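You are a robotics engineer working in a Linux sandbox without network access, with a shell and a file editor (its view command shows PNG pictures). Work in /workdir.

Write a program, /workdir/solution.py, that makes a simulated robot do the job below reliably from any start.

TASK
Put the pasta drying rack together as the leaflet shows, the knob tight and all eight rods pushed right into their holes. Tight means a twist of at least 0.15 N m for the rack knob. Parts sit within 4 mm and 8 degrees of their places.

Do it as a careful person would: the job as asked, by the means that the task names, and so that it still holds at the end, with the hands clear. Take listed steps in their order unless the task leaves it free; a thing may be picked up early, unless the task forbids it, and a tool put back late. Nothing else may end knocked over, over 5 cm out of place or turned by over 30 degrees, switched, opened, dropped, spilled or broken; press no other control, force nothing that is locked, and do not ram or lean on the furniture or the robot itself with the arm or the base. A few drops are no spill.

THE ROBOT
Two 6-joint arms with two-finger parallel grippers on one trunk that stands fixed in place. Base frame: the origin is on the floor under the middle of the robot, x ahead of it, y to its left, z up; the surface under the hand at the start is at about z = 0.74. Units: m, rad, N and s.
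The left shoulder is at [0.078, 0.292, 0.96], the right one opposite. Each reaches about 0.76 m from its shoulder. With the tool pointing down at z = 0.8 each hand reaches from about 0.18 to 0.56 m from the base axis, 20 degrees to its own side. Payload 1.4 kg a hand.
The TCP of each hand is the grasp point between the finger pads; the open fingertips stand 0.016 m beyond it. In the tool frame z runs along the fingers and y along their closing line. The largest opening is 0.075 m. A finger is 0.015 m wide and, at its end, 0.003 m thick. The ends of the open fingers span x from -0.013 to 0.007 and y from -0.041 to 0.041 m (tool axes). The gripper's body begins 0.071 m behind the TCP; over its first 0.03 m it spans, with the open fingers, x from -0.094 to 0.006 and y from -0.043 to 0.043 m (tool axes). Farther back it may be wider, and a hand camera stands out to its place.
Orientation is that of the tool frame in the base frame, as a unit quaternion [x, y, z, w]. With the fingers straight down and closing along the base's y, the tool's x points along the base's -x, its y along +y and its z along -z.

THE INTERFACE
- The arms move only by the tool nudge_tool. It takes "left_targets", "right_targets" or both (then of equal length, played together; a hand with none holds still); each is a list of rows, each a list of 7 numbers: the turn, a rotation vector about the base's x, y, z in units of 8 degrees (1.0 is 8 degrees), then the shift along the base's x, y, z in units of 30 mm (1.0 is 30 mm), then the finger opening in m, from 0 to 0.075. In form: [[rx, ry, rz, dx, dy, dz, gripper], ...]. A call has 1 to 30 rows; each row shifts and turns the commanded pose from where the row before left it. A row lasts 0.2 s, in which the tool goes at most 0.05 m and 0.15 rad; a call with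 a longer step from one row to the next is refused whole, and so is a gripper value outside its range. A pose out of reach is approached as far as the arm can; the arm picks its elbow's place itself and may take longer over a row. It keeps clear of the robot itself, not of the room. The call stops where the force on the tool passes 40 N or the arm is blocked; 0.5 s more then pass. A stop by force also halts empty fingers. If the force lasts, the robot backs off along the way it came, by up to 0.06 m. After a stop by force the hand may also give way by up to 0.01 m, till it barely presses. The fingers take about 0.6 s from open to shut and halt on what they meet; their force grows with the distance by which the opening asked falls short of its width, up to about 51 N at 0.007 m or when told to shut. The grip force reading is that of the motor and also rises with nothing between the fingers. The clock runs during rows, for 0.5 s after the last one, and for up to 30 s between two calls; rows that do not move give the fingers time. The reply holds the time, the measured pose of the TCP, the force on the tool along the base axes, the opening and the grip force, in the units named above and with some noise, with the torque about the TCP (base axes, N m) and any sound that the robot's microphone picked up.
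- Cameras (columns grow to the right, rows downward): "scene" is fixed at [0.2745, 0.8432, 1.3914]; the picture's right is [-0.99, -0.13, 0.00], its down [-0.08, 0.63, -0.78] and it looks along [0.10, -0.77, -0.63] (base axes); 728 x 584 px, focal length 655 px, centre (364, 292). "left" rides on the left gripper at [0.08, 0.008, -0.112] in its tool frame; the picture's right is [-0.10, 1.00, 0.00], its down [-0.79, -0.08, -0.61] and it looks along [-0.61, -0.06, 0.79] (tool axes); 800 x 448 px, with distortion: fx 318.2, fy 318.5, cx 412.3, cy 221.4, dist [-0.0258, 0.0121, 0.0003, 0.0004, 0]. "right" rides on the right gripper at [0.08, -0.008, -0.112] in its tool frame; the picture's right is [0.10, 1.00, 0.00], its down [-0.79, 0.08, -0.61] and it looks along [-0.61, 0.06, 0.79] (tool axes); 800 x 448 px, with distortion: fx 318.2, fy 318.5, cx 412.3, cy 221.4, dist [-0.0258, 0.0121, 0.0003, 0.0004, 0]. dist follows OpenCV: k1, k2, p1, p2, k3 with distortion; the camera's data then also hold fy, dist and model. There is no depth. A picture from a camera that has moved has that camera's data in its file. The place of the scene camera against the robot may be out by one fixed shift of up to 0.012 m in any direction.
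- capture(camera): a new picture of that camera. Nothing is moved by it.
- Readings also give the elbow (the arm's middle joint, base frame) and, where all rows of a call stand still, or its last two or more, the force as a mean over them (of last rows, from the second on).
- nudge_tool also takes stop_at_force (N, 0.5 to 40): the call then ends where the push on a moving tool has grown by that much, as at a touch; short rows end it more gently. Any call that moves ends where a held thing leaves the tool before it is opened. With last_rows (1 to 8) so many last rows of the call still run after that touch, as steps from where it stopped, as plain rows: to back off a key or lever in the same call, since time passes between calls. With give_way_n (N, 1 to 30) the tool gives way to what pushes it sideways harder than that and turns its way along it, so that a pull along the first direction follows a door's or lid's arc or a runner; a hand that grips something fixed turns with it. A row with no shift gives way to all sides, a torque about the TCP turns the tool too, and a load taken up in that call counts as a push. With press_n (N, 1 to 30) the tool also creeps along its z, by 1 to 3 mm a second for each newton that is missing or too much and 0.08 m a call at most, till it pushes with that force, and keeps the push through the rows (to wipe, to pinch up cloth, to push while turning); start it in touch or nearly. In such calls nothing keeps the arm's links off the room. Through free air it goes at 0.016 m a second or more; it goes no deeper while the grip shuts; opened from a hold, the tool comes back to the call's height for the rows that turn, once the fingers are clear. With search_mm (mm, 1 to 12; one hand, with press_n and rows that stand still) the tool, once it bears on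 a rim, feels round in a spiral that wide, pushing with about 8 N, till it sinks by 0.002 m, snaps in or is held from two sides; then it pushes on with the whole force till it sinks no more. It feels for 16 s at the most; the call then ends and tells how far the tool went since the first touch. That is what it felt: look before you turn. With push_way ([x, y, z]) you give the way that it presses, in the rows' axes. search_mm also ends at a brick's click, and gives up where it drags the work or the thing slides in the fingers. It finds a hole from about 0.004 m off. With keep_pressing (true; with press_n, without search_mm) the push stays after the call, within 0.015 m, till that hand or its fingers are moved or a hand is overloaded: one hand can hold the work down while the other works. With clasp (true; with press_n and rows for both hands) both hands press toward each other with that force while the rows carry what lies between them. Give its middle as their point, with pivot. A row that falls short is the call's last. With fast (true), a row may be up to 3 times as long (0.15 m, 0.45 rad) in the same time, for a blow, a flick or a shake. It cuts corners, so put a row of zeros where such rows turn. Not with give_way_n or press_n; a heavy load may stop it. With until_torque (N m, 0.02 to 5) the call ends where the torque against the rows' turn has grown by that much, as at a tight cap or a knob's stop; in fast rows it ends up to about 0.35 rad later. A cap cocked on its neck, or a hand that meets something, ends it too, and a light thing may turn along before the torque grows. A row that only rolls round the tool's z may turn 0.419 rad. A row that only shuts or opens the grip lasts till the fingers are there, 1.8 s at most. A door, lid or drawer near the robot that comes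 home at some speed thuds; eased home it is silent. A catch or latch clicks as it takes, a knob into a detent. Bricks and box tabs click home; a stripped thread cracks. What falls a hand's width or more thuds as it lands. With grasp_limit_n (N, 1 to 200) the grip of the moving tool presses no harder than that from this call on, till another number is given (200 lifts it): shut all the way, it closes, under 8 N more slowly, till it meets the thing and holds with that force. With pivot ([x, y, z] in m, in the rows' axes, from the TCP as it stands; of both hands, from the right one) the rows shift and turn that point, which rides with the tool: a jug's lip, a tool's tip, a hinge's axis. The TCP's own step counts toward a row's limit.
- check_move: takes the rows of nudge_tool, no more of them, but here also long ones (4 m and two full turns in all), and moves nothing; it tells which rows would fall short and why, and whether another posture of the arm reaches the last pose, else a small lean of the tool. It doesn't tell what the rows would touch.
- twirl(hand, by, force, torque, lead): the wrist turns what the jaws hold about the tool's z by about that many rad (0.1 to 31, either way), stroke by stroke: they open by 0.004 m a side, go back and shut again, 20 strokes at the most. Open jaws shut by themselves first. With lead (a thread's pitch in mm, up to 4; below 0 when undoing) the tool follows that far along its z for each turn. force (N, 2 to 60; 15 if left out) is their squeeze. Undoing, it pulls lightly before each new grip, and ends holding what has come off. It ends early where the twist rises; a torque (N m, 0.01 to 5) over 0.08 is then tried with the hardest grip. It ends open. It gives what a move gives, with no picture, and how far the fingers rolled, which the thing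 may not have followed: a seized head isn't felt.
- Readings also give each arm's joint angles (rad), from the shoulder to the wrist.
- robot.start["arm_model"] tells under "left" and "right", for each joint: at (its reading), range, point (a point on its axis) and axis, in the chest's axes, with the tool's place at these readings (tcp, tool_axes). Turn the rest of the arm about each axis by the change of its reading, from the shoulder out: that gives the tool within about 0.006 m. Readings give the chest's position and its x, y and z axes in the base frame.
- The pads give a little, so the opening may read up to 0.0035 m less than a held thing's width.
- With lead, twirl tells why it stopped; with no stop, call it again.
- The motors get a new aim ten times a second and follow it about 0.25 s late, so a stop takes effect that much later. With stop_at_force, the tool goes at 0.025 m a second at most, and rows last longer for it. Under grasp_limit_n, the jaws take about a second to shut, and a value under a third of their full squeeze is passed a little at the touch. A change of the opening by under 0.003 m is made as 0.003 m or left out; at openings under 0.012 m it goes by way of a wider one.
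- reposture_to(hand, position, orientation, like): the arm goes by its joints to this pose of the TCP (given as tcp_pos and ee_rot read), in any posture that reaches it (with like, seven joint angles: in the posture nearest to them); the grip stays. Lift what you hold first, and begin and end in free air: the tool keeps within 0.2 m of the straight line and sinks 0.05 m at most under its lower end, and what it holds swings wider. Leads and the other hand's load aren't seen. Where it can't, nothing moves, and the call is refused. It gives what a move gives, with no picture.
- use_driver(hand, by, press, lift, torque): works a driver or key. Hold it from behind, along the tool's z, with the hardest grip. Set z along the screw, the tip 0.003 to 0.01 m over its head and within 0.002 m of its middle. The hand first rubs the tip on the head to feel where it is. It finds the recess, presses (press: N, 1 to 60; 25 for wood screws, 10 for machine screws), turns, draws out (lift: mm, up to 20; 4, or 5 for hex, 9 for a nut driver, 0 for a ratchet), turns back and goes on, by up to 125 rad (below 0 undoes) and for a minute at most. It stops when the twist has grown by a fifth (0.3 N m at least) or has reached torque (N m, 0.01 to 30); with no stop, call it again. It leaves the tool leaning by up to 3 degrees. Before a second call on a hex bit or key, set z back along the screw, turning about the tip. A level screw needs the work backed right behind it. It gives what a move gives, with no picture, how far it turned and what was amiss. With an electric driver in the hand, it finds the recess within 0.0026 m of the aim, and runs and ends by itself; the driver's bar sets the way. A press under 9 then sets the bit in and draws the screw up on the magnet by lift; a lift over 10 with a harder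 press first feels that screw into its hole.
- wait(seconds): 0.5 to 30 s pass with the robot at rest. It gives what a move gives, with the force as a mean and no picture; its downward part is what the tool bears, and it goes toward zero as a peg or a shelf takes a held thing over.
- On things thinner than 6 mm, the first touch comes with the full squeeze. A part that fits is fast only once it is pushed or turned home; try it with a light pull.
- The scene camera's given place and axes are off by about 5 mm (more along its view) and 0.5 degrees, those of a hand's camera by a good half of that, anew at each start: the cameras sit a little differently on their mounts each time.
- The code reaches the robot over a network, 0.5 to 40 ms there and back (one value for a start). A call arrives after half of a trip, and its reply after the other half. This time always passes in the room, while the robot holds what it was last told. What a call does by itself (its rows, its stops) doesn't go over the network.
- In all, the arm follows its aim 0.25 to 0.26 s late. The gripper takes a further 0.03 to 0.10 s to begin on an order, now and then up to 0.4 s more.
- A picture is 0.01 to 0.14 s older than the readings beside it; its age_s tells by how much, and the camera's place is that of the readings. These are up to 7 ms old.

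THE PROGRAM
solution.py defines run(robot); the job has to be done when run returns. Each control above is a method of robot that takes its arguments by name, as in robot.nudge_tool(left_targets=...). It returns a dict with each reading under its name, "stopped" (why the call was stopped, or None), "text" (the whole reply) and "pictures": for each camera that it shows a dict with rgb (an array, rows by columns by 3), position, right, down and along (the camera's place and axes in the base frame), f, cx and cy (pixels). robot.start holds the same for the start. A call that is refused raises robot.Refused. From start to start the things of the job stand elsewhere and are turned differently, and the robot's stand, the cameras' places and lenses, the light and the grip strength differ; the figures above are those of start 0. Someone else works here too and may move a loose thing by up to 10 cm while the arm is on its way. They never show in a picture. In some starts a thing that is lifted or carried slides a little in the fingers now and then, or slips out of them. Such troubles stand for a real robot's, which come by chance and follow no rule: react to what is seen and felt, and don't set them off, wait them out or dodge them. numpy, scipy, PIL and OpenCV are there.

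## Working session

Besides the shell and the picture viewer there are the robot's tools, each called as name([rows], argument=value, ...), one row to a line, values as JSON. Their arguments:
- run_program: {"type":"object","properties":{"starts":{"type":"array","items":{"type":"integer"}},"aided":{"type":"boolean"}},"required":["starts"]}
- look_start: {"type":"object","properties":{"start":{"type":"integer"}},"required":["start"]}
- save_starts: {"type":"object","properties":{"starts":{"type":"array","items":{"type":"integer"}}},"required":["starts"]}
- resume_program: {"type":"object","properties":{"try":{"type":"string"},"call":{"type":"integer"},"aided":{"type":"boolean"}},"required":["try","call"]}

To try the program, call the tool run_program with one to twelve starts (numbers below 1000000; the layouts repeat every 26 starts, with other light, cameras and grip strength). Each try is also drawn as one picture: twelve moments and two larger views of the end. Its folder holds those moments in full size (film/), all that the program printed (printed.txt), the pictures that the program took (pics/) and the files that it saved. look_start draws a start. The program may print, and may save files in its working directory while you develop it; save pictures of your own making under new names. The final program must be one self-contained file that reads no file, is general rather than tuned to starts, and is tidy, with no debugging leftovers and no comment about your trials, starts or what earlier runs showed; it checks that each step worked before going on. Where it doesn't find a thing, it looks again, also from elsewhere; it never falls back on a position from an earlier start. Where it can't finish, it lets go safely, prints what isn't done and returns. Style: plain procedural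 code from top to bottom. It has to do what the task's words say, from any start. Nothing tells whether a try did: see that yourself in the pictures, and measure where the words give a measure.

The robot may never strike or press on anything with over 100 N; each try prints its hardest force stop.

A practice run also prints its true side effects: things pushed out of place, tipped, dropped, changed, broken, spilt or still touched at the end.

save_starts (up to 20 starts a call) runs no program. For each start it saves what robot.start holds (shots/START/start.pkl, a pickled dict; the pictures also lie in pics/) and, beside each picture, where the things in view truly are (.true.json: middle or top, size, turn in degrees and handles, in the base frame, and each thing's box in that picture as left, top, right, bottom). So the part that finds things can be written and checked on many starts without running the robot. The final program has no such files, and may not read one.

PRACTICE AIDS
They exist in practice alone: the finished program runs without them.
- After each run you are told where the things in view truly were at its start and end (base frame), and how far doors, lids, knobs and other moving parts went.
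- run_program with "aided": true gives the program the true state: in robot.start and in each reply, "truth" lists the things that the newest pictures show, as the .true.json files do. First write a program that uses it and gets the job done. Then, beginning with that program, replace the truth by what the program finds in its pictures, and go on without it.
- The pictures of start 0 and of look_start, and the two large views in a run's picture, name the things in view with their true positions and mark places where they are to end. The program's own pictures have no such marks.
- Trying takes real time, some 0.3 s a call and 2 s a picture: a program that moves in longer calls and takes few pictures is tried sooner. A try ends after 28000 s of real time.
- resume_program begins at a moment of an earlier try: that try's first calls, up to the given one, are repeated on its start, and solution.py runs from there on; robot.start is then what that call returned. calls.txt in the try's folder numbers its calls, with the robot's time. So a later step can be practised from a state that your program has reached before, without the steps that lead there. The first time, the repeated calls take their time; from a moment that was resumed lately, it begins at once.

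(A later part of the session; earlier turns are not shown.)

```bash
cd /workdir; cat tmp/lib.py; cat src/x9.py; cat src/dev.py; ls runs/066_start344; awk -F'[][ ]' '$2>=205 && $2<=270' runs/066_start344/log.txt | cut -c1-220 | head -150
```

```text
import pickle,json,time,sys,types
for f in ('head','kin','shapes','vision','belief','finding','motion','looking','handling','task'): exec(compile(open(f'/workdir/src/{f}.py').read(),f,'exec'))
np.set_printoptions(precision=3,suppress=True,linewidth=200)
def true_pose(t):
    y=np.radians(t['yaw'])
    if t['name']=='rack post': R=rz(y)@rx(-np.pi/2)
    elif t['name']=='drying rod': R=rz(y)@ry(np.pi/2)
    else: R=rz(y)
    return pose(t['centre'],R)
def draw(pic,Ss,sc=1):
    im=cv2.resize(pic['rgb'],None,fx=sc,fy=sc,interpolation=cv2.INTER_CUBIC)
    for S in Ss:
        for i,(u,v) in enumerate(S['uv']):
            cv2.circle(im,(int(round(((u+.5)*sc-.5)*4)),int(round(((v+.5)*sc-.5)*4))),3,(0,255,255),-1,cv2.LINE_AA,2)
    return im
def save(f,im): cv2.imwrite('/workdir/tmp/'+f,im[...,::-1])
def load_truth(s):
    st=pickle.load(open(f'/workdir/shots/{s}/start.pkl','rb'));begin(types.SimpleNamespace(start=st))
    TR={}
    for c in('scene','left','right'):
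        for t in json.load(open(f'/workdir/shots/{s}/pics/000_{c}.true.json'))['things']: TR[(t['name'],tuple(t['centre']))]=t
    for t in TR.values():
        if t['name'] in SHAPES: enter(t['name'],true_pose(t))
    for side in (1,-1):
        rods=[t for t in TR.values() if t['name']=='drying rod' and t['centre'][1]*side>0]
        assert len(rods)==4
        rest=pose([*np.mean([t['centre'] for t in rods],0)[:2],TABLE],rz(np.radians(rods[0]['yaw'])))
        for rod,o in zip(RODS[4*len(WORLD['rests']):],ROD_ROW): enter(rod,rest@pose([0,o,ROD_ON_REST],ry(np.pi/2)))
        WORLD['rests'].append(rest)
    return st,TR
def load_ck(path):
    arms,things,world,start=pickle.load(open(path,'rb'))
    ARMS.update(arms);THINGS.clear();THINGS.update(things);WORLD.update(world);WORLD['robot']=types.SimpleNamespace(start=start)
def load_pic(f):
    p=json.load(open(f+'.json')); p['rgb']=cv2.imread(f+'.png')[...,::-1].copy()
    return develop(p,f.split('_')[-1])
def free_fit(p,camera,C0=None,doubt=(.006,.02)):
    """true camera pose for a picture with things fixed"""
    saved=snapshot(); P=WORLD['P']; 
    if C0 is not None:
        M=inv(ARMS[camera]['mount'])@inv(tool_pose(camera))@C0
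        e=ARMS[camera]['errors'].copy(); e[MOUNT]=np.concatenate([M[:3,3],turn_vector(M)]); ARMS[camera]['errors']=e
    pic=develop(p,camera); i=np.arange(SIZE)[SLOT[camera]][MOUNT]
    for k in range(2):
        WORLD['P']=np.zeros((SIZE,SIZE)); WORLD['P'][i,i]=np.array([doubt[0]]*3+[doubt[1]]*3)**2
        sc,_=fit_picture(pic,[n for n in THINGS if n in SHAPES and n not in RODS])
    C=camera_state(pic)[0]; restore(saved); WORLD['P']=P
    return C,sc
def pic_of(run,call):
    import glob
    caps=[int(l.split()[0]) for l in open('/workdir/runs/%s/calls.txt'%run) if l.strip().endswith('capture')]
    files=[f for f in sorted(glob.glob('/workdir/runs/%s/pics/*.png'%run),key=lambda f:int(f.split('/')[-1].split('_')[0])) if '/000_' not in f]
    return load_pic(files[caps.index(call)-len(caps)][:-4])
_ns2 = next_step
def next_step():
    if KNOB in WORLD["rack"]:
        log("ENOUGH"); raise Abort()
    _ns2()
DEV["fails"] = 7
DROPS = {"rng": np.random.default_rng(int(os.getcwd().split("_")[-1].replace("start", ""))), "done": []}
_carry = carry
def carry(name, job, others=()):
    rng, hand = DROPS["rng"], carrier(name)
    if DROPS["done"].count(name) < (2 if name in (UPPER, POST) else 1) and rng.uniform() < 0.75:
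        DROPS["done"].append(name)
        goal = held_cost(name, job)[1]
        Q = timed(hand, route(hand, reached(hand, tool_for(name, shifted(goal, job["way"])))))
        k = int(rng.integers(3, 9))
        follow({hand: Q[:k]})
        log("DROP", SHORT[name], k, len(Q), show(where(name)))
        grip(hand, min(OPEN, WIDTH[name] + 0.016)); ask("wait", seconds=0.5); grip(hand, 0.0)
        raise Setback("test drop")
    return _carry(name, job, others)
_fm = find_missing
def find_missing():
    try: _fm()
    except Setback as e:
        if "not found" in str(e):
            log("LOST", e); raise Abort()
        raise


# ================================================================ development only
import pickle, time, os, sys, json, traceback
np.set_printoptions(precision=2, suppress=True, linewidth=200)
DEV = {"calls": 0, "t": 0.0, "pics": 0, "log": None, "t0": time.time()}
SHORT = {LOWER: "LO", UPPER: "UP", POST: "PO", RED: "RE", SPACER: "SP", GREEN: "GR", KNOB: "KN", **{r: "r%d" % (i + 1) for i, r in enumerate(RODS)}}


def log(*a):
    if DEV["log"] is None:
        DEV["log"] = open("log.txt", "w")
    DEV["log"].write("[%d %.0fs|%.0f] " % (DEV["calls"], DEV["t"], time.time() - DEV["t0"]) + " ".join(map(str, a)) + "\n"); DEV["log"].flush()


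_print = print
def print(*a):
    log("PRINT", *a); _print("[%d]" % DEV["calls"], *a)
    if sys.exc_info()[0]: log("AT", " < ".join(f.name for f in traceback.extract_tb(sys.exc_info()[2])[::-1] if f.name != "g"))


def show(T):
    return "%s %s" % ((T[:3, 3] * 1e3).round(1), np.degrees(turn_vector(T)).round(1))


class Counted:
    def __init__(self, robot):
        self.robot, self.start, self.Refused = robot, robot.start, robot.Refused

    def __getattr__(self, name):
        def call(**kw):
            reply = getattr(self.robot, name)(**kw)
            DEV["calls"] += 1
            DEV["t"] = reply.get("t", DEV["t"])
            DEV["reply"] = reply
            if "truth" in reply:
                DEV["truth"] = reply["truth"]
                if name == "capture":
                    open("truth.jsonl", "a").write(json.dumps([DEV["calls"], reply["truth"]]) + "\n")
            if reply.get("stopped"):
                log("STOPPED", name, reply["stopped"])
            extra = [l for l in reply["text"].split("\n") if not l.startswith(("t:", "left_", "right_", "chest", "left joints", "right joints"))]
            if extra and name != "capture":
                log("TEXT", name, " | ".join(extra)[:400])
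            return reply
        return call


def overlay(pic, names, tag):
    im = cv2.resize(pic["rgb"], None, fx=1.5, fy=1.5, interpolation=cv2.INTER_CUBIC)
    for S in view_of(pic, names).values():
        for u, v in S["uv"]:
            cv2.circle(im, (int(round((u * 1.5 + .25) * 4)), int(round((v * 1.5 + .25) * 4))), 4, (0, 255, 255), -1, cv2.LINE_AA, 2)
    os.makedirs("ov", exist_ok=True)
    cv2.imwrite("ov/%03d_%s%s.jpg" % (DEV["calls"], pic["camera"], tag), im[..., ::-1], [cv2.IMWRITE_JPEG_QUALITY, 85])


def checkpoint(tag=""):
    os.makedirs("ck", exist_ok=True)
    start = {"pictures": {c: {k: (v if k != "rgb" else np.zeros(v.shape[:2] + (0,))) for k, v in p.items()} for c, p in WORLD["robot"].start["pictures"].items()}}
    pickle.dump((ARMS, THINGS, {k: v for k, v in WORLD.items() if k != "robot"}, start), open("ck/%03d%s.pkl" % (DEV["calls"], tag), "wb"))


def resume(robot, path):
    arms, things, world, start = pickle.load(open(path, "rb"))
    begin(robot) if {"left", "right", "scene"} <= set(robot.start.get("pictures", {})) else None
    ARMS.update(arms); THINGS.clear(); THINGS.update(things); WORLD.update(world)
    WORLD["robot"] = robot; WORLD.setdefault("rounds", 0)
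    robot.start = start
    DEV["calls"] = int(os.path.basename(path).split("_")[0].split(".")[0])


def held_note():
    out = []
    for hand in SIDE:
        for n in carried(hand):
            if n in SEAT and SEAT[n][0] in WORLD["rack"] and off_seat(n)[0] < 0.02:
                s = step_between(nearest_turn(n, seat(n)), where(n))
                out.append("%s %s %s" % (SHORT[n], (1e3 * s[:3]).round(1), np.degrees(s[3:]).round(1)))
            if n in RODS and hand in WORLD["pair"] and np.linalg.norm(tip_in(n, WORLD["pair"][hand])) < 0.04:
                out.append("%s %s" % (SHORT[n], (1e3 * tip_in(n, WORLD["pair"][hand])).round(1)))
    return " ".join(out)


_measure = measure
def measure(pic, names, need=0.62):
    if not os.path.exists("ck/%03d_m.pkl" % DEV["calls"]): checkpoint("_m")
    before = {n: inv(camera_state(pic)[0]) @ where(n) for n in names}
    scores = _measure(pic, names, need)
    C = inv(camera_state(pic)[0])
    log("  see", pic["camera"], " ".join("%s %.2f/%.1f" % (SHORT[n], s, 1e3 * np.linalg.norm((C @ where(n) - before[n])[:3, 3])) for n, s in scores.items()), "|", held_note())
    overlay(pic, known(), "")
    return scores


_follow = follow
def follow(paths, free=True, pushes=None, fingers_first=False, **options):
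    if time.time() - DEV["t0"] > DEV.get("limit", 6000) + 100:
        log("ABORT"); raise Abort()
    reply = _follow(paths, free, pushes, fingers_first, **options)
    if not free or held_note():
        log("  move", *["%s miss %s F%s M%.2f w%.1f" % (h, (1e3 * (tool_pose(h) - stand_pose(h) @ forward(h, Q[-1]))[:3, 3]).round(1), reply[h + "_wrist_force"], reply[h + "_moment"][2], 1e3 * ARMS[h]["width"]) for h, Q in paths.items()], "|", held_note())
    return reply


def brief(a):
    if isinstance(a, str): return SHORT.get(a, a)
    if isinstance(a, np.ndarray) and a.shape == (4, 4): return show(a)
    if isinstance(a, (float, bool, tuple)) or isinstance(a, np.ndarray) and a.size <= 6: return str(a)
    return ""


def logged(name, after=None):
    f = globals()[name]
    def g(*a, **k):
        if not after: log(name.upper(), *map(brief, a))
        r = f(*a, **k)
        if after: log(" ", name, after(r, *a))
        return r
    globals()[name] = g


for _n in "survey pick take_hold set_down move_aside draw_in right_bar make_way fit_on tighten turn_rack push_pair retake_rod inspect get_clear join_rack forget give_up".split(): logged(_n)
logged("choose_site", lambda r: show(WORLD["site"]) + str(WORLD["table"]) + "".join("\n    %s trim %s off %s" % (h, 1e3 * ARMS[h]["errors"][TRIM], 1e3 * ARMS[h]["errors"][OFFSET]) for h in SIDE))
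logged("sight_tip", lambda r, rod, hole: "%s %.2f %s" % (SHORT[rod], r, (1e3 * tip_in(rod, hole)).round(1)))
logged("check_knob", lambda r, h: round(r * 1e3, 1))
logged("search_in_hand", lambda r, p, n, s, h, w: (r, p["camera"], show(THINGS[n]["T"])))
logged("look_nearby", lambda r, p, n: (SHORT[n], show(where(n))))
def lateral_report():
    out = []
    for hole, rod in sorted(WORLD["holes"].items()):
        H = hole_pose(hole, HOLE_DEPTH); d = apply(inv(H), where(rod)[:3, 3]); way = -H[:3, 2]
        ccw = np.sign(np.cross(way, H[:3, 1])[2])
        s = "%s%+04.0f lat %+.1f sag %.1f out %+.1f" % (hole[0][0], np.degrees(np.arctan2(way[1], way[0])), 1e3 * d[1] * ccw, 1e3 * abs(d[0]), -1e3 * d[2])
        t = [x for x in DEV.get("truth", []) if x["name"] == "drying rod"]
        hub = [x for x in DEV.get("truth", []) if x["name"] == hole[0]]
        if t and hub:
            x = min(t, key=lambda x: np.linalg.norm(x["centre"] - where(rod)[:3, 3])); e = 1e3 * (np.array(x["centre"]) - hub[0]["centre"])
            if np.linalg.norm(x["centre"] - where(rod)[:3, 3]) < 0.03:
                s += " true %+.1f %+d r %.1f" % (81 * np.radians((np.degrees(np.arctan2(e[1], e[0])) - hub[0]["yaw"] + 45) % 90 - 45), (x["yaw"] - hub[0]["yaw"] + 45) % 90 - 45, np.hypot(e[0], e[1]))
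        out.append(s)
    return "".join("\n      ROD " + s for s in out)
def rod_report():
    out = []
    for hole, rod in WORLD["holes"].items():
        t = [x["centre"] for x in DEV.get("truth", []) if x["name"] == "drying rod"]
        hub = [x["centre"] for x in DEV.get("truth", []) if x["name"] == hole[0]]
        s = "%s %.1f off %.1f" % (SHORT[rod], 1e3 * tip_in(rod, hole)[2], 1e3 * np.linalg.norm((where(rod) - hole_pose(hole, HOLE_DEPTH))[:3, 3]))
        if t and hub:
            d = np.array(min(t, key=lambda c: np.linalg.norm(c - where(rod)[:3, 3]))) - hub[0]
            s += " (true r %.1f z %.0f)" % (1e3 * np.hypot(d[0], d[1]), 1e3 * d[2])
        out.append(s)
    return " | ".join(out)
logged("check_rods", lambda r, rods: lateral_report() if len(WORLD["holes"]) == 8 else rod_report())
_nudge_rod = nudge_rod
def nudge_rod(hole, hand, G, back):
    R = (where(hole[0]) @ G)[:3, :3]; way = -hole_pose(hole, 0)[:3, 2]
    log("NUDGE %s%+04.0f" % (hole[0][0], np.degrees(np.arctan2(way[1], way[0]))), hand, "push ccw %+d" % np.sign(np.cross(way, -back)[2]), "in tool", (-unit(back) @ R).round(2), "lean %.0f" % np.degrees(np.arccos(-R[2, 2])), "way %.1f" % (1e3 * np.linalg.norm(back)))
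    DEV["nudge"] = hole, hand, G, back
    _nudge_rod(hole, hand, G, back); DEV["nudge"] = None
_ask = ask
def ask(control, **k):
    r = _ask(control, **k)
    if DEV.get("nudge"):
        hole, hand, G, back = DEV["nudge"]; d = apply(tool_pose(hand), 0.008 * UP) - apply(where(hole[0]) @ G, 0.008 * UP)
        if np.linalg.norm(d) < 0.018: log("    tip short %.1f along %.1f up %.1f" % (1e3 * d @ unit(back), 1e3 * d @ hole_pose(hole, 0)[:3, 2], 1e3 * d[2]))
    return r
logged("relocate_rack", lambda r, p, poses: (r, len(poses), show(where(LOWER))))
logged("seated", lambda r, n: (SHORT[n], r, np.round(np.multiply(off_seat(n), [1e3, 1e3, 57]), 1).tolist()))
logged("enter", lambda r, n, T: SHORT[n] + " " + show(T))
logged("grip", lambda r, h, o: "%s %.1f" % (h, 1e3 * ARMS[h]["width"]))

class Abort(Exception): pass


_next_step = next_step
def next_step():
    checkpoint(); log("STEP")
    if time.time() - DEV["t0"] > DEV.get("limit", 6000) or WORLD["failures"] > DEV.get("fails", 4):
        log("ABORT"); raise Abort()
    _next_step()


def run(robot):
    robot = Counted(robot)
    try:
        DEV["t0"] = time.time()
        if RESUME: resume(robot, "/workdir/runs/" + [r for r in RESUME.replace("/workdir/runs/", "").split(",") if r.split("/")[0].split("_")[1] == os.getcwd().split("_")[-1]][0])
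        else: begin(robot)
        work(robot)
        log("END"); checkpoint()
        if "truth" in DEV: picture("scene")
    except Abort:
        if "truth" in DEV: picture("scene")
    except Exception:
        log(traceback.format_exc()); raise
calls.txt
ck
film
film.png
log.txt
ov
pics
printed.txt
solution.py
truth.jsonl
[206 292s|546]   grip right 58.5
[208 294s|550]   see right RE 0.86/1.0 KN 0.84/0.4 GR 0.91/0.7 SP 0.02/0.7 | 
[208 294s|552]   look_nearby ('SP', '[ 923.  -232.5  757. ] [ 0.   0.  45.3]')
[208 294s|552] STEP
[209 294s|555]   see scene UP 0.84/0.0 SP 0.76/0.1 r1 0.89/0.1 r2 0.89/0.1 r3 0.89/0.1 r4 0.89/0.1 r5 0.88/0.1 r6 0.90/0.1 r7 0.90/0.1 r8 0.84/0.0 | 
[209 294s|555]   see scene  | 
[209 294s|555] FIT_ON RE
[210 298s|559]   move right miss [-1.1 -1.   1. ] F[4.0, 3.1, 3.3] M-0.03 w58.5 | RE [ -1.1  -1.  112. ] [-0.1  0.2  0. ]
[211 298s|561]   see right RE 0.87/0.1 PO 0.88/1.5 GR 0.97/1.0 r8 0.86/1.0 r7 0.84/1.0 | RE [ -2.    0.2 111.7] [-0.4  0.2  0.1]
[212 302s|568]   move left miss [ 0.9  1.7 -0.9] F[-3.5, -0.6, -2.3] M0.03 w74.9 | RE [ -2.5   0.3 111.6] [-0.5  0.1  0.1]
[214 302s|570]   see left RE 0.96/1.1 PO 0.85/0.5 r1 0.90/1.5 r2 0.87/1.5 r4 0.90/1.4 | RE [ -3.   -0.6 112. ] [-0.4  0.  -0.1]
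[214 302s|571]   see right RE 0.86/0.3 PO 0.88/0.4 GR 0.97/0.5 r8 0.84/0.6 r7 0.81/0.6 | RE [ -3.   -0.7 112. ] [-0.4  0.  -0.1]
[215 305s|574]   move right miss [-1.2  0.6 -0.3] F[2.2, 2.3, 1.6] M-0.03 w58.5 | RE [-1.2  0.6 85.2] [-0.  -0.1 -0.1]
[217 305s|576]   see left RE 0.98/0.4 PO 0.81/0.3 r1 0.90/0.4 r2 0.87/0.4 r4 0.90/0.4 | RE [-1.3  0.4 85.4] [ 0.3 -0.3 -0. ]
[217 305s|576]   see right RE 0.91/0.1 PO 0.85/0.5 GR 0.94/0.9 r8 0.83/0.9 r7 0.78/1.0 | RE [-1.3  0.9 85.4] [ 0.2 -0.3  0. ]
[218 306s|578]   move right miss [ 0.2 -0.5 -0.2] F[0.8, 0.3, 0.2] M0.00 w58.5 | RE [-0.1 -0.7 85.2] [-0.2 -0.6 -0.3]
[219 307s|580]   move right miss [-0.7  0.5 -0.2] F[0.8, 1.1, -0.1] M0.00 w58.5 | RE [-0.9  0.5 85.3] [ 0.2 -0.3  0.2]
[220 307s|581]   move right miss [-0.5  0.5  0. ] F[0.6, 1.0, 0.9] M-0.04 w58.5 | RE [-0.9  0.4 85.3] [ 0.1 -0.4  0.1]
[222 307s|584]   see left RE 0.96/0.5 PO 0.80/0.2 r1 0.90/0.2 r2 0.87/0.2 r4 0.90/0.1 | RE [-0.5  0.5 85.4] [ 0.2 -0.4  0.2]
[222 307s|584]   see right RE 0.92/0.2 PO 0.86/0.2 GR 0.96/0.4 r8 0.86/0.5 r7 0.80/0.5 | RE [-0.5  0.5 85.4] [ 0.2 -0.4  0.2]
[223 309s|585]   move right miss [-0. -0.  0.] F[0.8, 1.0, 0.1] M0.01 w58.5 | RE [-0.1  0.  85.3] [ 0.1 -0.5 -0.1]
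[225 309s|587]   see left RE 0.97/0.2 PO 0.80/0.1 r1 0.90/0.1 r2 0.87/0.1 r4 0.90/0.1 | RE [ 0.  -0.1 85.4] [ 0.1 -0.5 -0. ]
[225 309s|587]   see right RE 0.93/0.1 PO 0.80/0.1 GR 0.96/0.1 r8 0.82/0.1 r7 0.83/0.1 | RE [-0.  -0.1 85.3] [ 0.1 -0.5 -0. ]
[226 310s|590]   move right miss [ 0.1 -0.5  2.1] F[1.1, 1.1, 0.6] M0.02 w58.5 | RE [ 0.1 -0.8 76.1] [-0.1 -0.4 -0.2]
[227 312s|592]   move right miss [-0.2 -0.3 -1.4] F[-0.5, 0.1, 0.3] M0.02 w58.5 | RE [-0.3 -0.3 60.1] [-0.3  0.3 -0. ]
[228 313s|594]   move right miss [-0.3 -0.2  0.2] F[0.6, 0.9, 2.7] M-0.01 w58.5 | RE [-0.2 -0.4 50.3] [-0.2  0.3 -0. ]
[229 315s|595]   move right miss [ 0.2 -0.4 -1.8] F[-1.2, -1.4, -0.2] M-0.02 w58.5 | RE [ 0.2 -0.4 36.2] [-0.1  0.2 -0.1]
[230 316s|598]   move right miss [-0.6 -0.6 -1.3] F[-0.2, 0.7, 1.7] M0.00 w58.5 | RE [-0.6 -0.6 24.4] [-0.1  0.2 -0. ]
[231 318s|600]   move right miss [-0.4 -0.5 -2.2] F[0.8, 0.4, 1.5] M0.00 w58.5 | RE [-0.5 -0.5 11.2] [-0.3  0.3 -0.1]
[232 320s|602]   move right miss [ 0.4  0.6 -0. ] F[1.1, 0.3, 0.9] M0.02 w58.5 | RE [0.4 0.5 1. ] [-0.1 -0.1  0.2]
[233 320s|603]   grip right 74.5
[235 322s|604]   see left RE 0.97/1.0 PO 0.76/0.6 r1 0.90/0.1 r4 0.90/0.0 | 
[236 322s|606]   see right RE 0.86/0.7 PO 0.90/0.7 GR 0.95/0.6 r8 0.81/0.6 r7 0.79/0.7 | 
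[236 322s|606]   seated ('RE', np.True_, [0.4, 0.5, 0.4])
[236 322s|606] JOIN_RACK RE
[236 322s|606] STEP
[237 322s|607]   see scene LO 0.94/0.1 UP 0.94/0.1 PO 0.80/0.1 RE 0.91/0.1 SP 0.78/0.1 GR 0.92/0.1 KN 0.93/0.1 r5 0.88/0.1 r6 0.90/0.1 r7 0.89/0.1 r8 0.84/0.1 | 
[237 322s|608]   see scene  | 
[237 322s|608]   seated ('SP', np.False_, [567.0, -201.7, 0.0])
[237 322s|608] MAKE_WAY SP
[237 322s|611] PRINT Setback: no hand can get at the white spacer
[237 322s|611] AT in_the_way < make_way < fetch < next_step < next_step < next_step < work
[237 322s|611] GET_CLEAR
[238 322s|612]   see left PO 0.78/0.8 RE 0.93/0.7 r1 0.90/0.0 r4 0.90/0.0 | 
[238 322s|612]   see left  | 
[239 322s|614]   see right PO 0.92/0.8 RE 0.86/0.8 GR 0.95/0.1 r5 0.85/0.1 r6 0.83/0.1 r7 0.81/0.1 r8 0.80/0.1 | 
[239 322s|614]   see right  | 
[239 322s|614] STEP
[240 322s|616]   see scene LO 0.94/0.1 UP 0.95/0.1 PO 0.81/0.1 RE 0.92/0.1 SP 0.79/0.1 GR 0.93/0.1 KN 0.93/0.1 r5 0.87/0.1 r6 0.89/0.1 r7 0.89/0.1 r8 0.83/0.1 | 
[240 322s|616]   see scene  | 
[240 322s|616]   seated ('SP', np.False_, [566.8, -201.8, 0.2])
[240 322s|616] MAKE_WAY SP
[240 322s|618] PRINT Setback: no hand can get at the white spacer
[240 322s|618] AT in_the_way < make_way < fetch < next_step < next_step < next_step < work
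[240 322s|618] GET_CLEAR
[241 322s|620]   see left PO 0.75/0.2 RE 0.94/0.1 r1 0.90/0.1 r4 0.90/0.0 | 
[241 322s|620]   see left  | 
[242 322s|622]   see right PO 0.92/0.3 RE 0.86/0.2 GR 0.95/0.0 r5 0.85/0.0 r6 0.83/0.0 r7 0.81/0.0 r8 0.80/0.0 | 
[242 322s|622]   see right  | 
[242 322s|622] STEP
[243 322s|623]   see scene LO 0.94/0.2 UP 0.94/0.2 PO 0.80/0.1 RE 0.91/0.0 SP 0.77/0.1 GR 0.92/0.0 KN 0.93/0.0 r5 0.87/0.0 r6 0.89/0.0 r7 0.89/0.0 r8 0.83/0.0 | 
[243 322s|623]   see scene  | 
[243 322s|623]   seated ('SP', np.False_, [566.8, -201.9, 0.2])
[243 322s|623] MAKE_WAY SP
[243 322s|624] PRINT Setback: no hand can get at the white spacer
[243 322s|624] AT in_the_way < make_way < fetch < next_step < next_step < next_step < work
[243 322s|624] GET_CLEAR
[244 322s|626]   see left PO 0.75/0.2 RE 0.95/0.1 r1 0.90/0.1 r4 0.90/0.0 | 
[244 322s|626]   see left  | 
[245 322s|627]   see right PO 0.93/0.3 RE 0.85/0.2 GR 0.95/0.1 r5 0.86/0.0 r6 0.84/0.1 r7 0.82/0.1 r8 0.80/0.0 | 
[245 322s|628]   see right  | 
[245 322s|628] STEP
[246 322s|629]   see scene LO 0.94/0.2 UP 0.93/0.2 PO 0.81/0.1 RE 0.92/0.1 SP 0.79/0.1 GR 0.91/0.1 KN 0.93/0.1 r5 0.88/0.1 r6 0.90/0.1 r7 0.89/0.1 r8 0.83/0.1 | 
[246 322s|629]   see scene  | 
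[246 322s|629]   seated ('SP', np.False_, [566.8, -201.9, 0.2])
[246 322s|629] MAKE_WAY SP
[246 322s|630] PRINT Setback: no hand can get at the white spacer
[246 322s|630] AT in_the_way < make_way < fetch < next_step < next_step < next_step < work
[246 322s|630] GET_CLEAR
[247 322s|632]   see left PO 0.76/0.2 RE 0.93/0.1 r1 0.90/0.0 r4 0.90/0.0 | 
[247 322s|632]   see left  | 
[248 322s|633]   see right PO 0.93/0.2 RE 0.85/0.2 GR 0.95/0.0 r5 0.86/0.0 r6 0.83/0.0 r7 0.82/0.0 r8 0.82/0.0 | 
[248 322s|633]   see right  | 
[248 322s|634] STEP
[249 322s|635]   see scene LO 0.94/0.2 UP 0.94/0.2 PO 0.79/0.1 RE 0.92/0.0 SP 0.78/0.1 GR 0.92/0.0 KN 0.93/0.0 r5 0.87/0.0 r6 0.90/0.0 r7 0.89/0.0 r8 0.85/0.0 | 
[249 322s|635]   see scene  | 
[249 322s|636]   seated ('SP', np.False_, [566.8, -201.9, 0.3])
[249 322s|636] MAKE_WAY SP
[249 322s|636] PRINT Setback: no hand can get at the white spacer
[249 322s|636] AT in_the_way < make_way < fetch < next_step < next_step < next_step < work
[249 322s|636] GET_CLEAR
[250 322s|638]   see left PO 0.76/0.1 RE 0.93/0.1 r1 0.90/0.0 r4 0.90/0.0 | 
[250 322s|638]   see left  | 
[251 322s|639]   see right PO 0.93/0.2 RE 0.86/0.2 GR 0.95/0.0 r5 0.86/0.0 r6 0.83/0.0 r7 0.81/0.0 r8 0.80/0.0 | 
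[251 322s|639]   see right  | 
[251 322s|639] STEP
[252 322s|640]   see scene LO 0.94/0.2 UP 0.95/0.2 PO 0.79/0.1 RE 0.92/0.0 SP 0.78/0.1 GR 0.92/0.0 KN 0.93/0.0 r5 0.88/0.0 r6 0.90/0.0 r7 0.90/0.0 r8 0.80/0.0 | 
[252 322s|640]   see scene  | 
[252 322s|641]   seated ('SP', np.False_, [566.8, -201.9, 0.3])
[252 322s|641] MAKE_WAY SP
[252 322s|642] PRINT Setback: no hand can get at the white spacer
[252 322s|642] AT in_the_way < make_way < fetch < next_step < next_step < next_step < work
[252 322s|642] GET_CLEAR
[253 322s|643]   see left PO 0.76/0.2 RE 0.93/0.1 r1 0.90/0.0 r4 0.90/0.0 | 
[253 322s|643]   see left  | 
[254 322s|645]   see right PO 0.93/0.2 RE 0.86/0.2 GR 0.95/0.0 r5 0.86/0.0 r6 0.83/0.0 r7 0.81/0.0 r8 0.80/0.0 | 
[254 322s|645]   see right  | 
[254 322s|645] STEP
[255 322s|646]   see scene LO 0.94/0.1 UP 0.94/0.1 PO 0.80/0.1 RE 0.91/0.0 SP 0.78/0.1 GR 0.92/0.0 KN 0.93/0.0 r5 0.88/0.0 r6 0.89/0.0 r7 0.90/0.0 r8 0.85/0.0 | 
[255 322s|646]   see scene  | 
[255 322s|647]   seated ('SP', np.False_, [566.8, -202.0, 0.3])
[255 322s|647] MAKE_WAY SP
[255 322s|648] PRINT Setback: no hand can get at the white spacer
[255 322s|648] AT in_the_way < make_way < fetch < next_step < next_step < next_step < work
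[255 322s|648] GET_CLEAR
[256 322s|650]   see left PO 0.76/0.2 RE 0.94/0.2 r1 0.90/0.0 r4 0.90/0.0 | 
[256 322s|650]   see left  | 
[257 322s|651]   see right PO 0.93/0.3 RE 0.85/0.2 GR 0.95/0.0 r5 0.86/0.0 r6 0.84/0.0 r7 0.81/0.0 r8 0.79/0.0 | 
[257 322s|651]   see right  | 
[257 322s|651] STEP
[258 322s|652]   see scene LO 0.94/0.1 UP 0.95/0.2 PO 0.80/0.1 RE 0.92/0.1 SP 0.78/0.1 GR 0.91/0.1 KN 0.93/0.1 r5 0.87/0.1 r6 0.90/0.1 r7 0.89/0.1 r8 0.83/0.1 | 
[258 322s|652]   see scene  | 
[258 322s|652]   seated ('SP', np.False_, [566.8, -202.0, 0.3])
[258 322s|652] MAKE_WAY SP
[258 322s|653] PRINT Setback: no hand can get at the white spacer
[258 322s|653] AT in_the_way < make_way < fetch < next_step < next_step < next_step < work
[258 322s|653] GET_CLEAR
[259 322s|655]   see left PO 0.76/0.2 RE 0.94/0.2 r1 0.90/0.0 r4 0.90/0.0 | 
[259 322s|656]   see left  | 
[260 322s|657]   see right PO 0.92/0.3 RE 0.86/0.2 GR 0.95/0.0 r5 0.87/0.0 r6 0.84/0.0 r7 0.80/0.0 r8 0.79/0.0 | 
[260 322s|657]   see right  | 
[260 322s|657] STEP
[260 322s|657] ABORT
```

```bash
cd /workdir; grep -nE "SP|DROP|PRINT" runs/066_start344/log.txt | cut -c1-200 | awk -F'[][ ]' '$2<=208' | head -120; tail -1 runs/066_start344/truth.jsonl | cut -c1-1500
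```

```text
4:[1 0s|14]   enter SP [ 920.7 -237.9  757. ] [ 0.   0.  45.7]
6:[1 0s|14]   see scene RE 0.91/0.8 SP 0.80/2.0 GR 0.92/0.6 KN 0.95/0.9 | 
21:[6 11s|37]   see scene LO 0.89/2.2 UP 0.93/2.0 PO 0.95/2.9 SP 0.80/1.2 GR 0.92/0.6 r5 0.86/2.7 r6 0.88/2.8 r7 0.89/2.9 r8 0.83/3.1 | 
23:[10 23s|51]   see right LO 0.94/0.9 UP 0.99/0.6 PO 0.92/0.9 RE 0.93/1.6 SP 0.04/2.5 GR 0.93/1.2 KN 0.97/1.0 r1 0.82/1.1 r2 0.79/0.8 | 
24:[10 23s|51] FORGET SP
32:[23 43s|108]   enter SP [ 921.2 -234.3  757. ] [ 0.   0.  45.1]
33:[23 43s|108]   see scene SP 0.75/1.6 | 
36:[30 55s|119]   see scene LO 0.89/0.2 UP 0.94/0.3 PO 0.96/0.2 SP 0.75/0.5 GR 0.91/0.2 r5 0.88/0.1 r6 0.90/0.1 r7 0.90/0.1 r8 0.84/0.2 | 
39:[37 63s|132]   see scene LO 0.91/0.0 UP 0.94/0.1 PO 0.92/0.0 SP 0.77/0.4 GR 0.90/0.1 r5 0.88/0.1 r6 0.90/0.0 r7 0.90/0.0 r8 0.87/0.0 | 
44:[38 63s|139]   see scene LO 0.91/0.1 UP 0.92/0.2 PO 0.93/0.1 SP 0.74/0.3 GR 0.92/0.1 r5 0.87/0.1 r6 0.90/0.1 r7 0.90/0.1 r8 0.86/0.1 | 
53:[47 79s|156] DROP UP 4 12 [410.8 -58.2 800.8] [-1.   2.1 56.7]
56:[50 82s|158] PRINT Setback: test drop
60:[51 82s|161]   see left LO 0.90/1.7 PO 0.91/1.4 RE 0.91/2.7 SP 0.20/3.1 GR 0.97/2.1 KN 0.96/2.3 r5 0.88/1.4 r6 0.84/1.4 r7 0.87/1.3 r8 0.87/1.3 | 
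61:[51 82s|161]   see left SP 0.20/0.0 | 
65:[53 82s|184]   see scene LO 0.95/0.0 PO 0.87/0.0 RE 0.95/0.2 SP 0.77/0.2 r4 0.87/0.3 r5 0.88/0.1 r6 0.90/0.0 r7 0.90/0.0 r8 0.88/0.0 | 
83:[74 120s|229]   see scene LO 0.95/0.1 PO 0.86/0.1 RE 0.95/0.1 SP 0.77/0.1 r5 0.88/0.1 r6 0.90/0.1 r7 0.90/0.1 r8 0.88/0.1 | 
91:[83 132s|246]   see scene PO 0.93/0.1 RE 0.94/0.3 SP 0.80/0.3 GR 0.93/0.1 r1 0.89/0.4 r2 0.89/0.4 r3 0.89/0.5 r4 0.81/0.5 r5 0.88/0.1 r6 0.90/0.0 r7 0.89/0.0 r8 0.85/0.0 | 
94:[84 134s|249] DROP LO 5 10 [446.7  99.5 809.5] [ 3.9  8.2 29.5]
97:[87 138s|251] PRINT Setback: test drop
101:[88 138s|254]   see left PO 0.89/1.3 SP 0.04/3.3 GR 0.95/2.1 KN 0.96/2.2 r5 0.78/1.7 r6 0.79/1.5 r7 0.75/1.4 r8 0.88/1.3 | 
102:[88 138s|255]   see left SP 0.05/0.0 | 
106:[90 138s|291]   see scene PO 0.95/0.1 RE 0.86/0.1 SP 0.79/0.2 GR 0.91/0.1 r5 0.91/0.1 r6 0.90/0.1 r7 0.90/0.1 r8 0.84/0.1 | 
116:[98 156s|314]   see scene PO 0.93/0.1 RE 0.87/0.1 SP 0.78/0.0 GR 0.93/0.1 r5 0.88/0.1 r6 0.90/0.1 r7 0.89/0.1 r8 0.85/0.1 | 
125:[106 163s|327]   see scene LO 0.95/0.2 UP 0.88/0.2 PO 0.94/0.1 RE 0.89/0.2 SP 0.78/0.1 GR 0.92/0.1 KN 0.95/0.2 r5 0.88/0.1 r6 0.90/0.1 r7 0.90/0.1 r8 0.83/0.1 | 
134:[115 176s|343]   see scene PO 0.93/0.1 RE 0.96/0.1 SP 0.78/0.1 r3 0.89/0.2 r4 0.87/0.2 r5 0.88/0.0 r6 0.90/0.0 r7 0.90/0.0 r8 0.86/0.0 | 
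153:[130 190s|372]   see scene UP 0.89/0.1 PO 0.90/0.1 RE 0.89/0.1 SP 0.80/0.1 r5 0.89/0.1 r6 0.89/0.1 r7 0.91/0.1 r8 0.82/0.1 | 
162:[141 206s|392]   see scene RE 0.90/0.0 SP 0.81/0.0 r1 0.87/0.0 r2 0.82/0.0 r3 0.89/0.0 r4 0.81/0.0 r5 0.89/0.0 r6 0.89/0.0 r7 0.90/0.0 r8 0.82/0.0 | 
199:[174 237s|453]   see scene LO 0.92/0.1 UP 0.96/0.1 PO 0.93/0.1 RE 0.91/0.1 SP 0.79/0.2 GR 0.91/0.1 KN 0.95/0.1 r1 0.89/0.1 r5 0.89/0.2 r6 0.89/0.1 r7 0.90/0.1 r8 0.87/0.1 | 
206:[182 254s|471]   see right RE 0.81/0.7 SP 0.10/0.0 | 
207:[182 254s|473]   look_nearby ('SP', '[ 923.  -232.3  757. ] [ 0.   0.  45.2]')
209:[183 254s|476]   see scene UP 0.84/0.1 SP 0.79/0.1 r1 0.88/0.1 r2 0.89/0.1 r3 0.89/0.1 r4 0.89/0.1 r5 0.88/0.1 r6 0.89/0.0 r7 0.89/0.0 r8 0.88/0.0 | 
212:[184 257s|479] DROP RE 6 15 [ 599.5 -141.   950. ] [ 0.6  2.5 -6.8]
215:[187 261s|482] PRINT Setback: test drop
219:[188 261s|485]   see left LO 0.96/0.8 UP 0.89/0.8 SP 0.22/0.8 GR 0.95/0.6 KN 0.36/0.8 r5 0.85/0.6 r6 0.87/0.6 r7 0.87/0.6 r8 0.86/0.6 | 
220:[188 261s|486]   see left SP 0.22/0.1 KN 0.95/4.4 | 
223:[189 261s|500]   see right SP 0.02/0.8 GR 0.95/0.7 | 
224:[189 261s|500]   see right SP 0.02/0.0 | 
226:[190 261s|510]   see scene UP 0.84/0.1 SP 0.79/0.1 r1 0.89/0.1 r2 0.89/0.1 r3 0.89/0.1 r4 0.88/0.1 r5 0.88/0.1 r6 0.90/0.1 r7 0.90/0.0 r8 0.87/0.0 | 
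231:[192 272s|518]   see right RE 0.93/1.9 GR 0.96/1.2 SP 0.12/1.5 r5 0.77/1.5 | 
232:[192 272s|521]   look_nearby ('SP', '[ 922.9 -232.3  757. ] [ 0.   0.  45.2]')
240:[201 285s|538]   see scene UP 0.84/0.0 SP 0.77/0.1 r1 0.84/0.0 r2 0.83/0.0 r3 0.89/0.0 r4 0.89/0.0 r5 0.88/0.1 r6 0.89/0.1 r7 0.90/0.1 r8 0.86/0.1 | 
247:[208 294s|550]   see right RE 0.86/1.0 KN 0.84/0.4 GR 0.91/0.7 SP 0.02/0.7 | 
248:[208 294s|552]   look_nearby ('SP', '[ 923.  -232.5  757. ] [ 0.   0.  45.3]')
[261, [{"name": "lower foot bar", "centre": [0.407, -0.003, 0.754], "size": [0.24, 0.04, 0.028], "yaw": 45.0, "tilt": 0, "foot_top_z": [0.74, 0.768]}, {"name": "upper foot bar", "centre": [0.408, -0.003, 0.754], "size": [0.24, 0.04, 0.028], "yaw": -45.0, "tilt": 0, "foot_top_z": [0.74, 0.768]}, {"name": "rack post", "centre": [0.408, -0.003, 0.876], "size": [0.026, 0.026, 0.27], "yaw": -135.0, "tilt": 0, "foot_top_z": [0.741, 1.011]}, {"name": "red hub", "centre": [0.408, -0.003, 0.93], "size": [0.059, 0.059, 0.024], "yaw": 135.0, "tilt": 0, "foot_top_z": [0.918, 0.942]}, {"name": "white spacer", "centre": [0.268, -0.198, 0.757], "size": [0.028, 0.028, 0.034], "yaw": 85.0, "tilt": 0, "foot_top_z": [0.74, 0.774]}, {"name": "green hub", "centre": [0.653, 0.059, 0.752], "size": [0.059, 0.059, 0.024], "yaw": 59.0, "tilt": 0, "foot_top_z": [0.74, 0.764]}, {"name": "drying rod", "centre": [0.469, 0.352, 0.759], "size": [0.14, 0.01, 0.01], "yaw": -70.0, "tilt": 5, "foot_top_z": [0.754, 0.764]}, {"name": "drying rod", "centre": [0.508, 0.366, 0.759], "size": [0.14, 0.01, 0.01], "yaw": -70.0, "tilt": 5, "foot_top_z": [0.754, 0.764]}, {"name": "drying rod", "centre": [0.549, 0.38, 0.759], "size": [0.14, 0.01, 0.01], "yaw": -70.0, "tilt": 5, "foot_top_z": [0.754, 0.764]}, {"name": "drying rod", "centre": [0.588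, 0.394, 0.759], "size": [0.14, 0.01, 0.01], "yaw": -70.0, "tilt": 5, "foot_top_z": [0.754, 0.764]}, {"name": "drying rod", "centre": [0.341, -0.352, 0.759], "size": [0.14, 0.01, 
```

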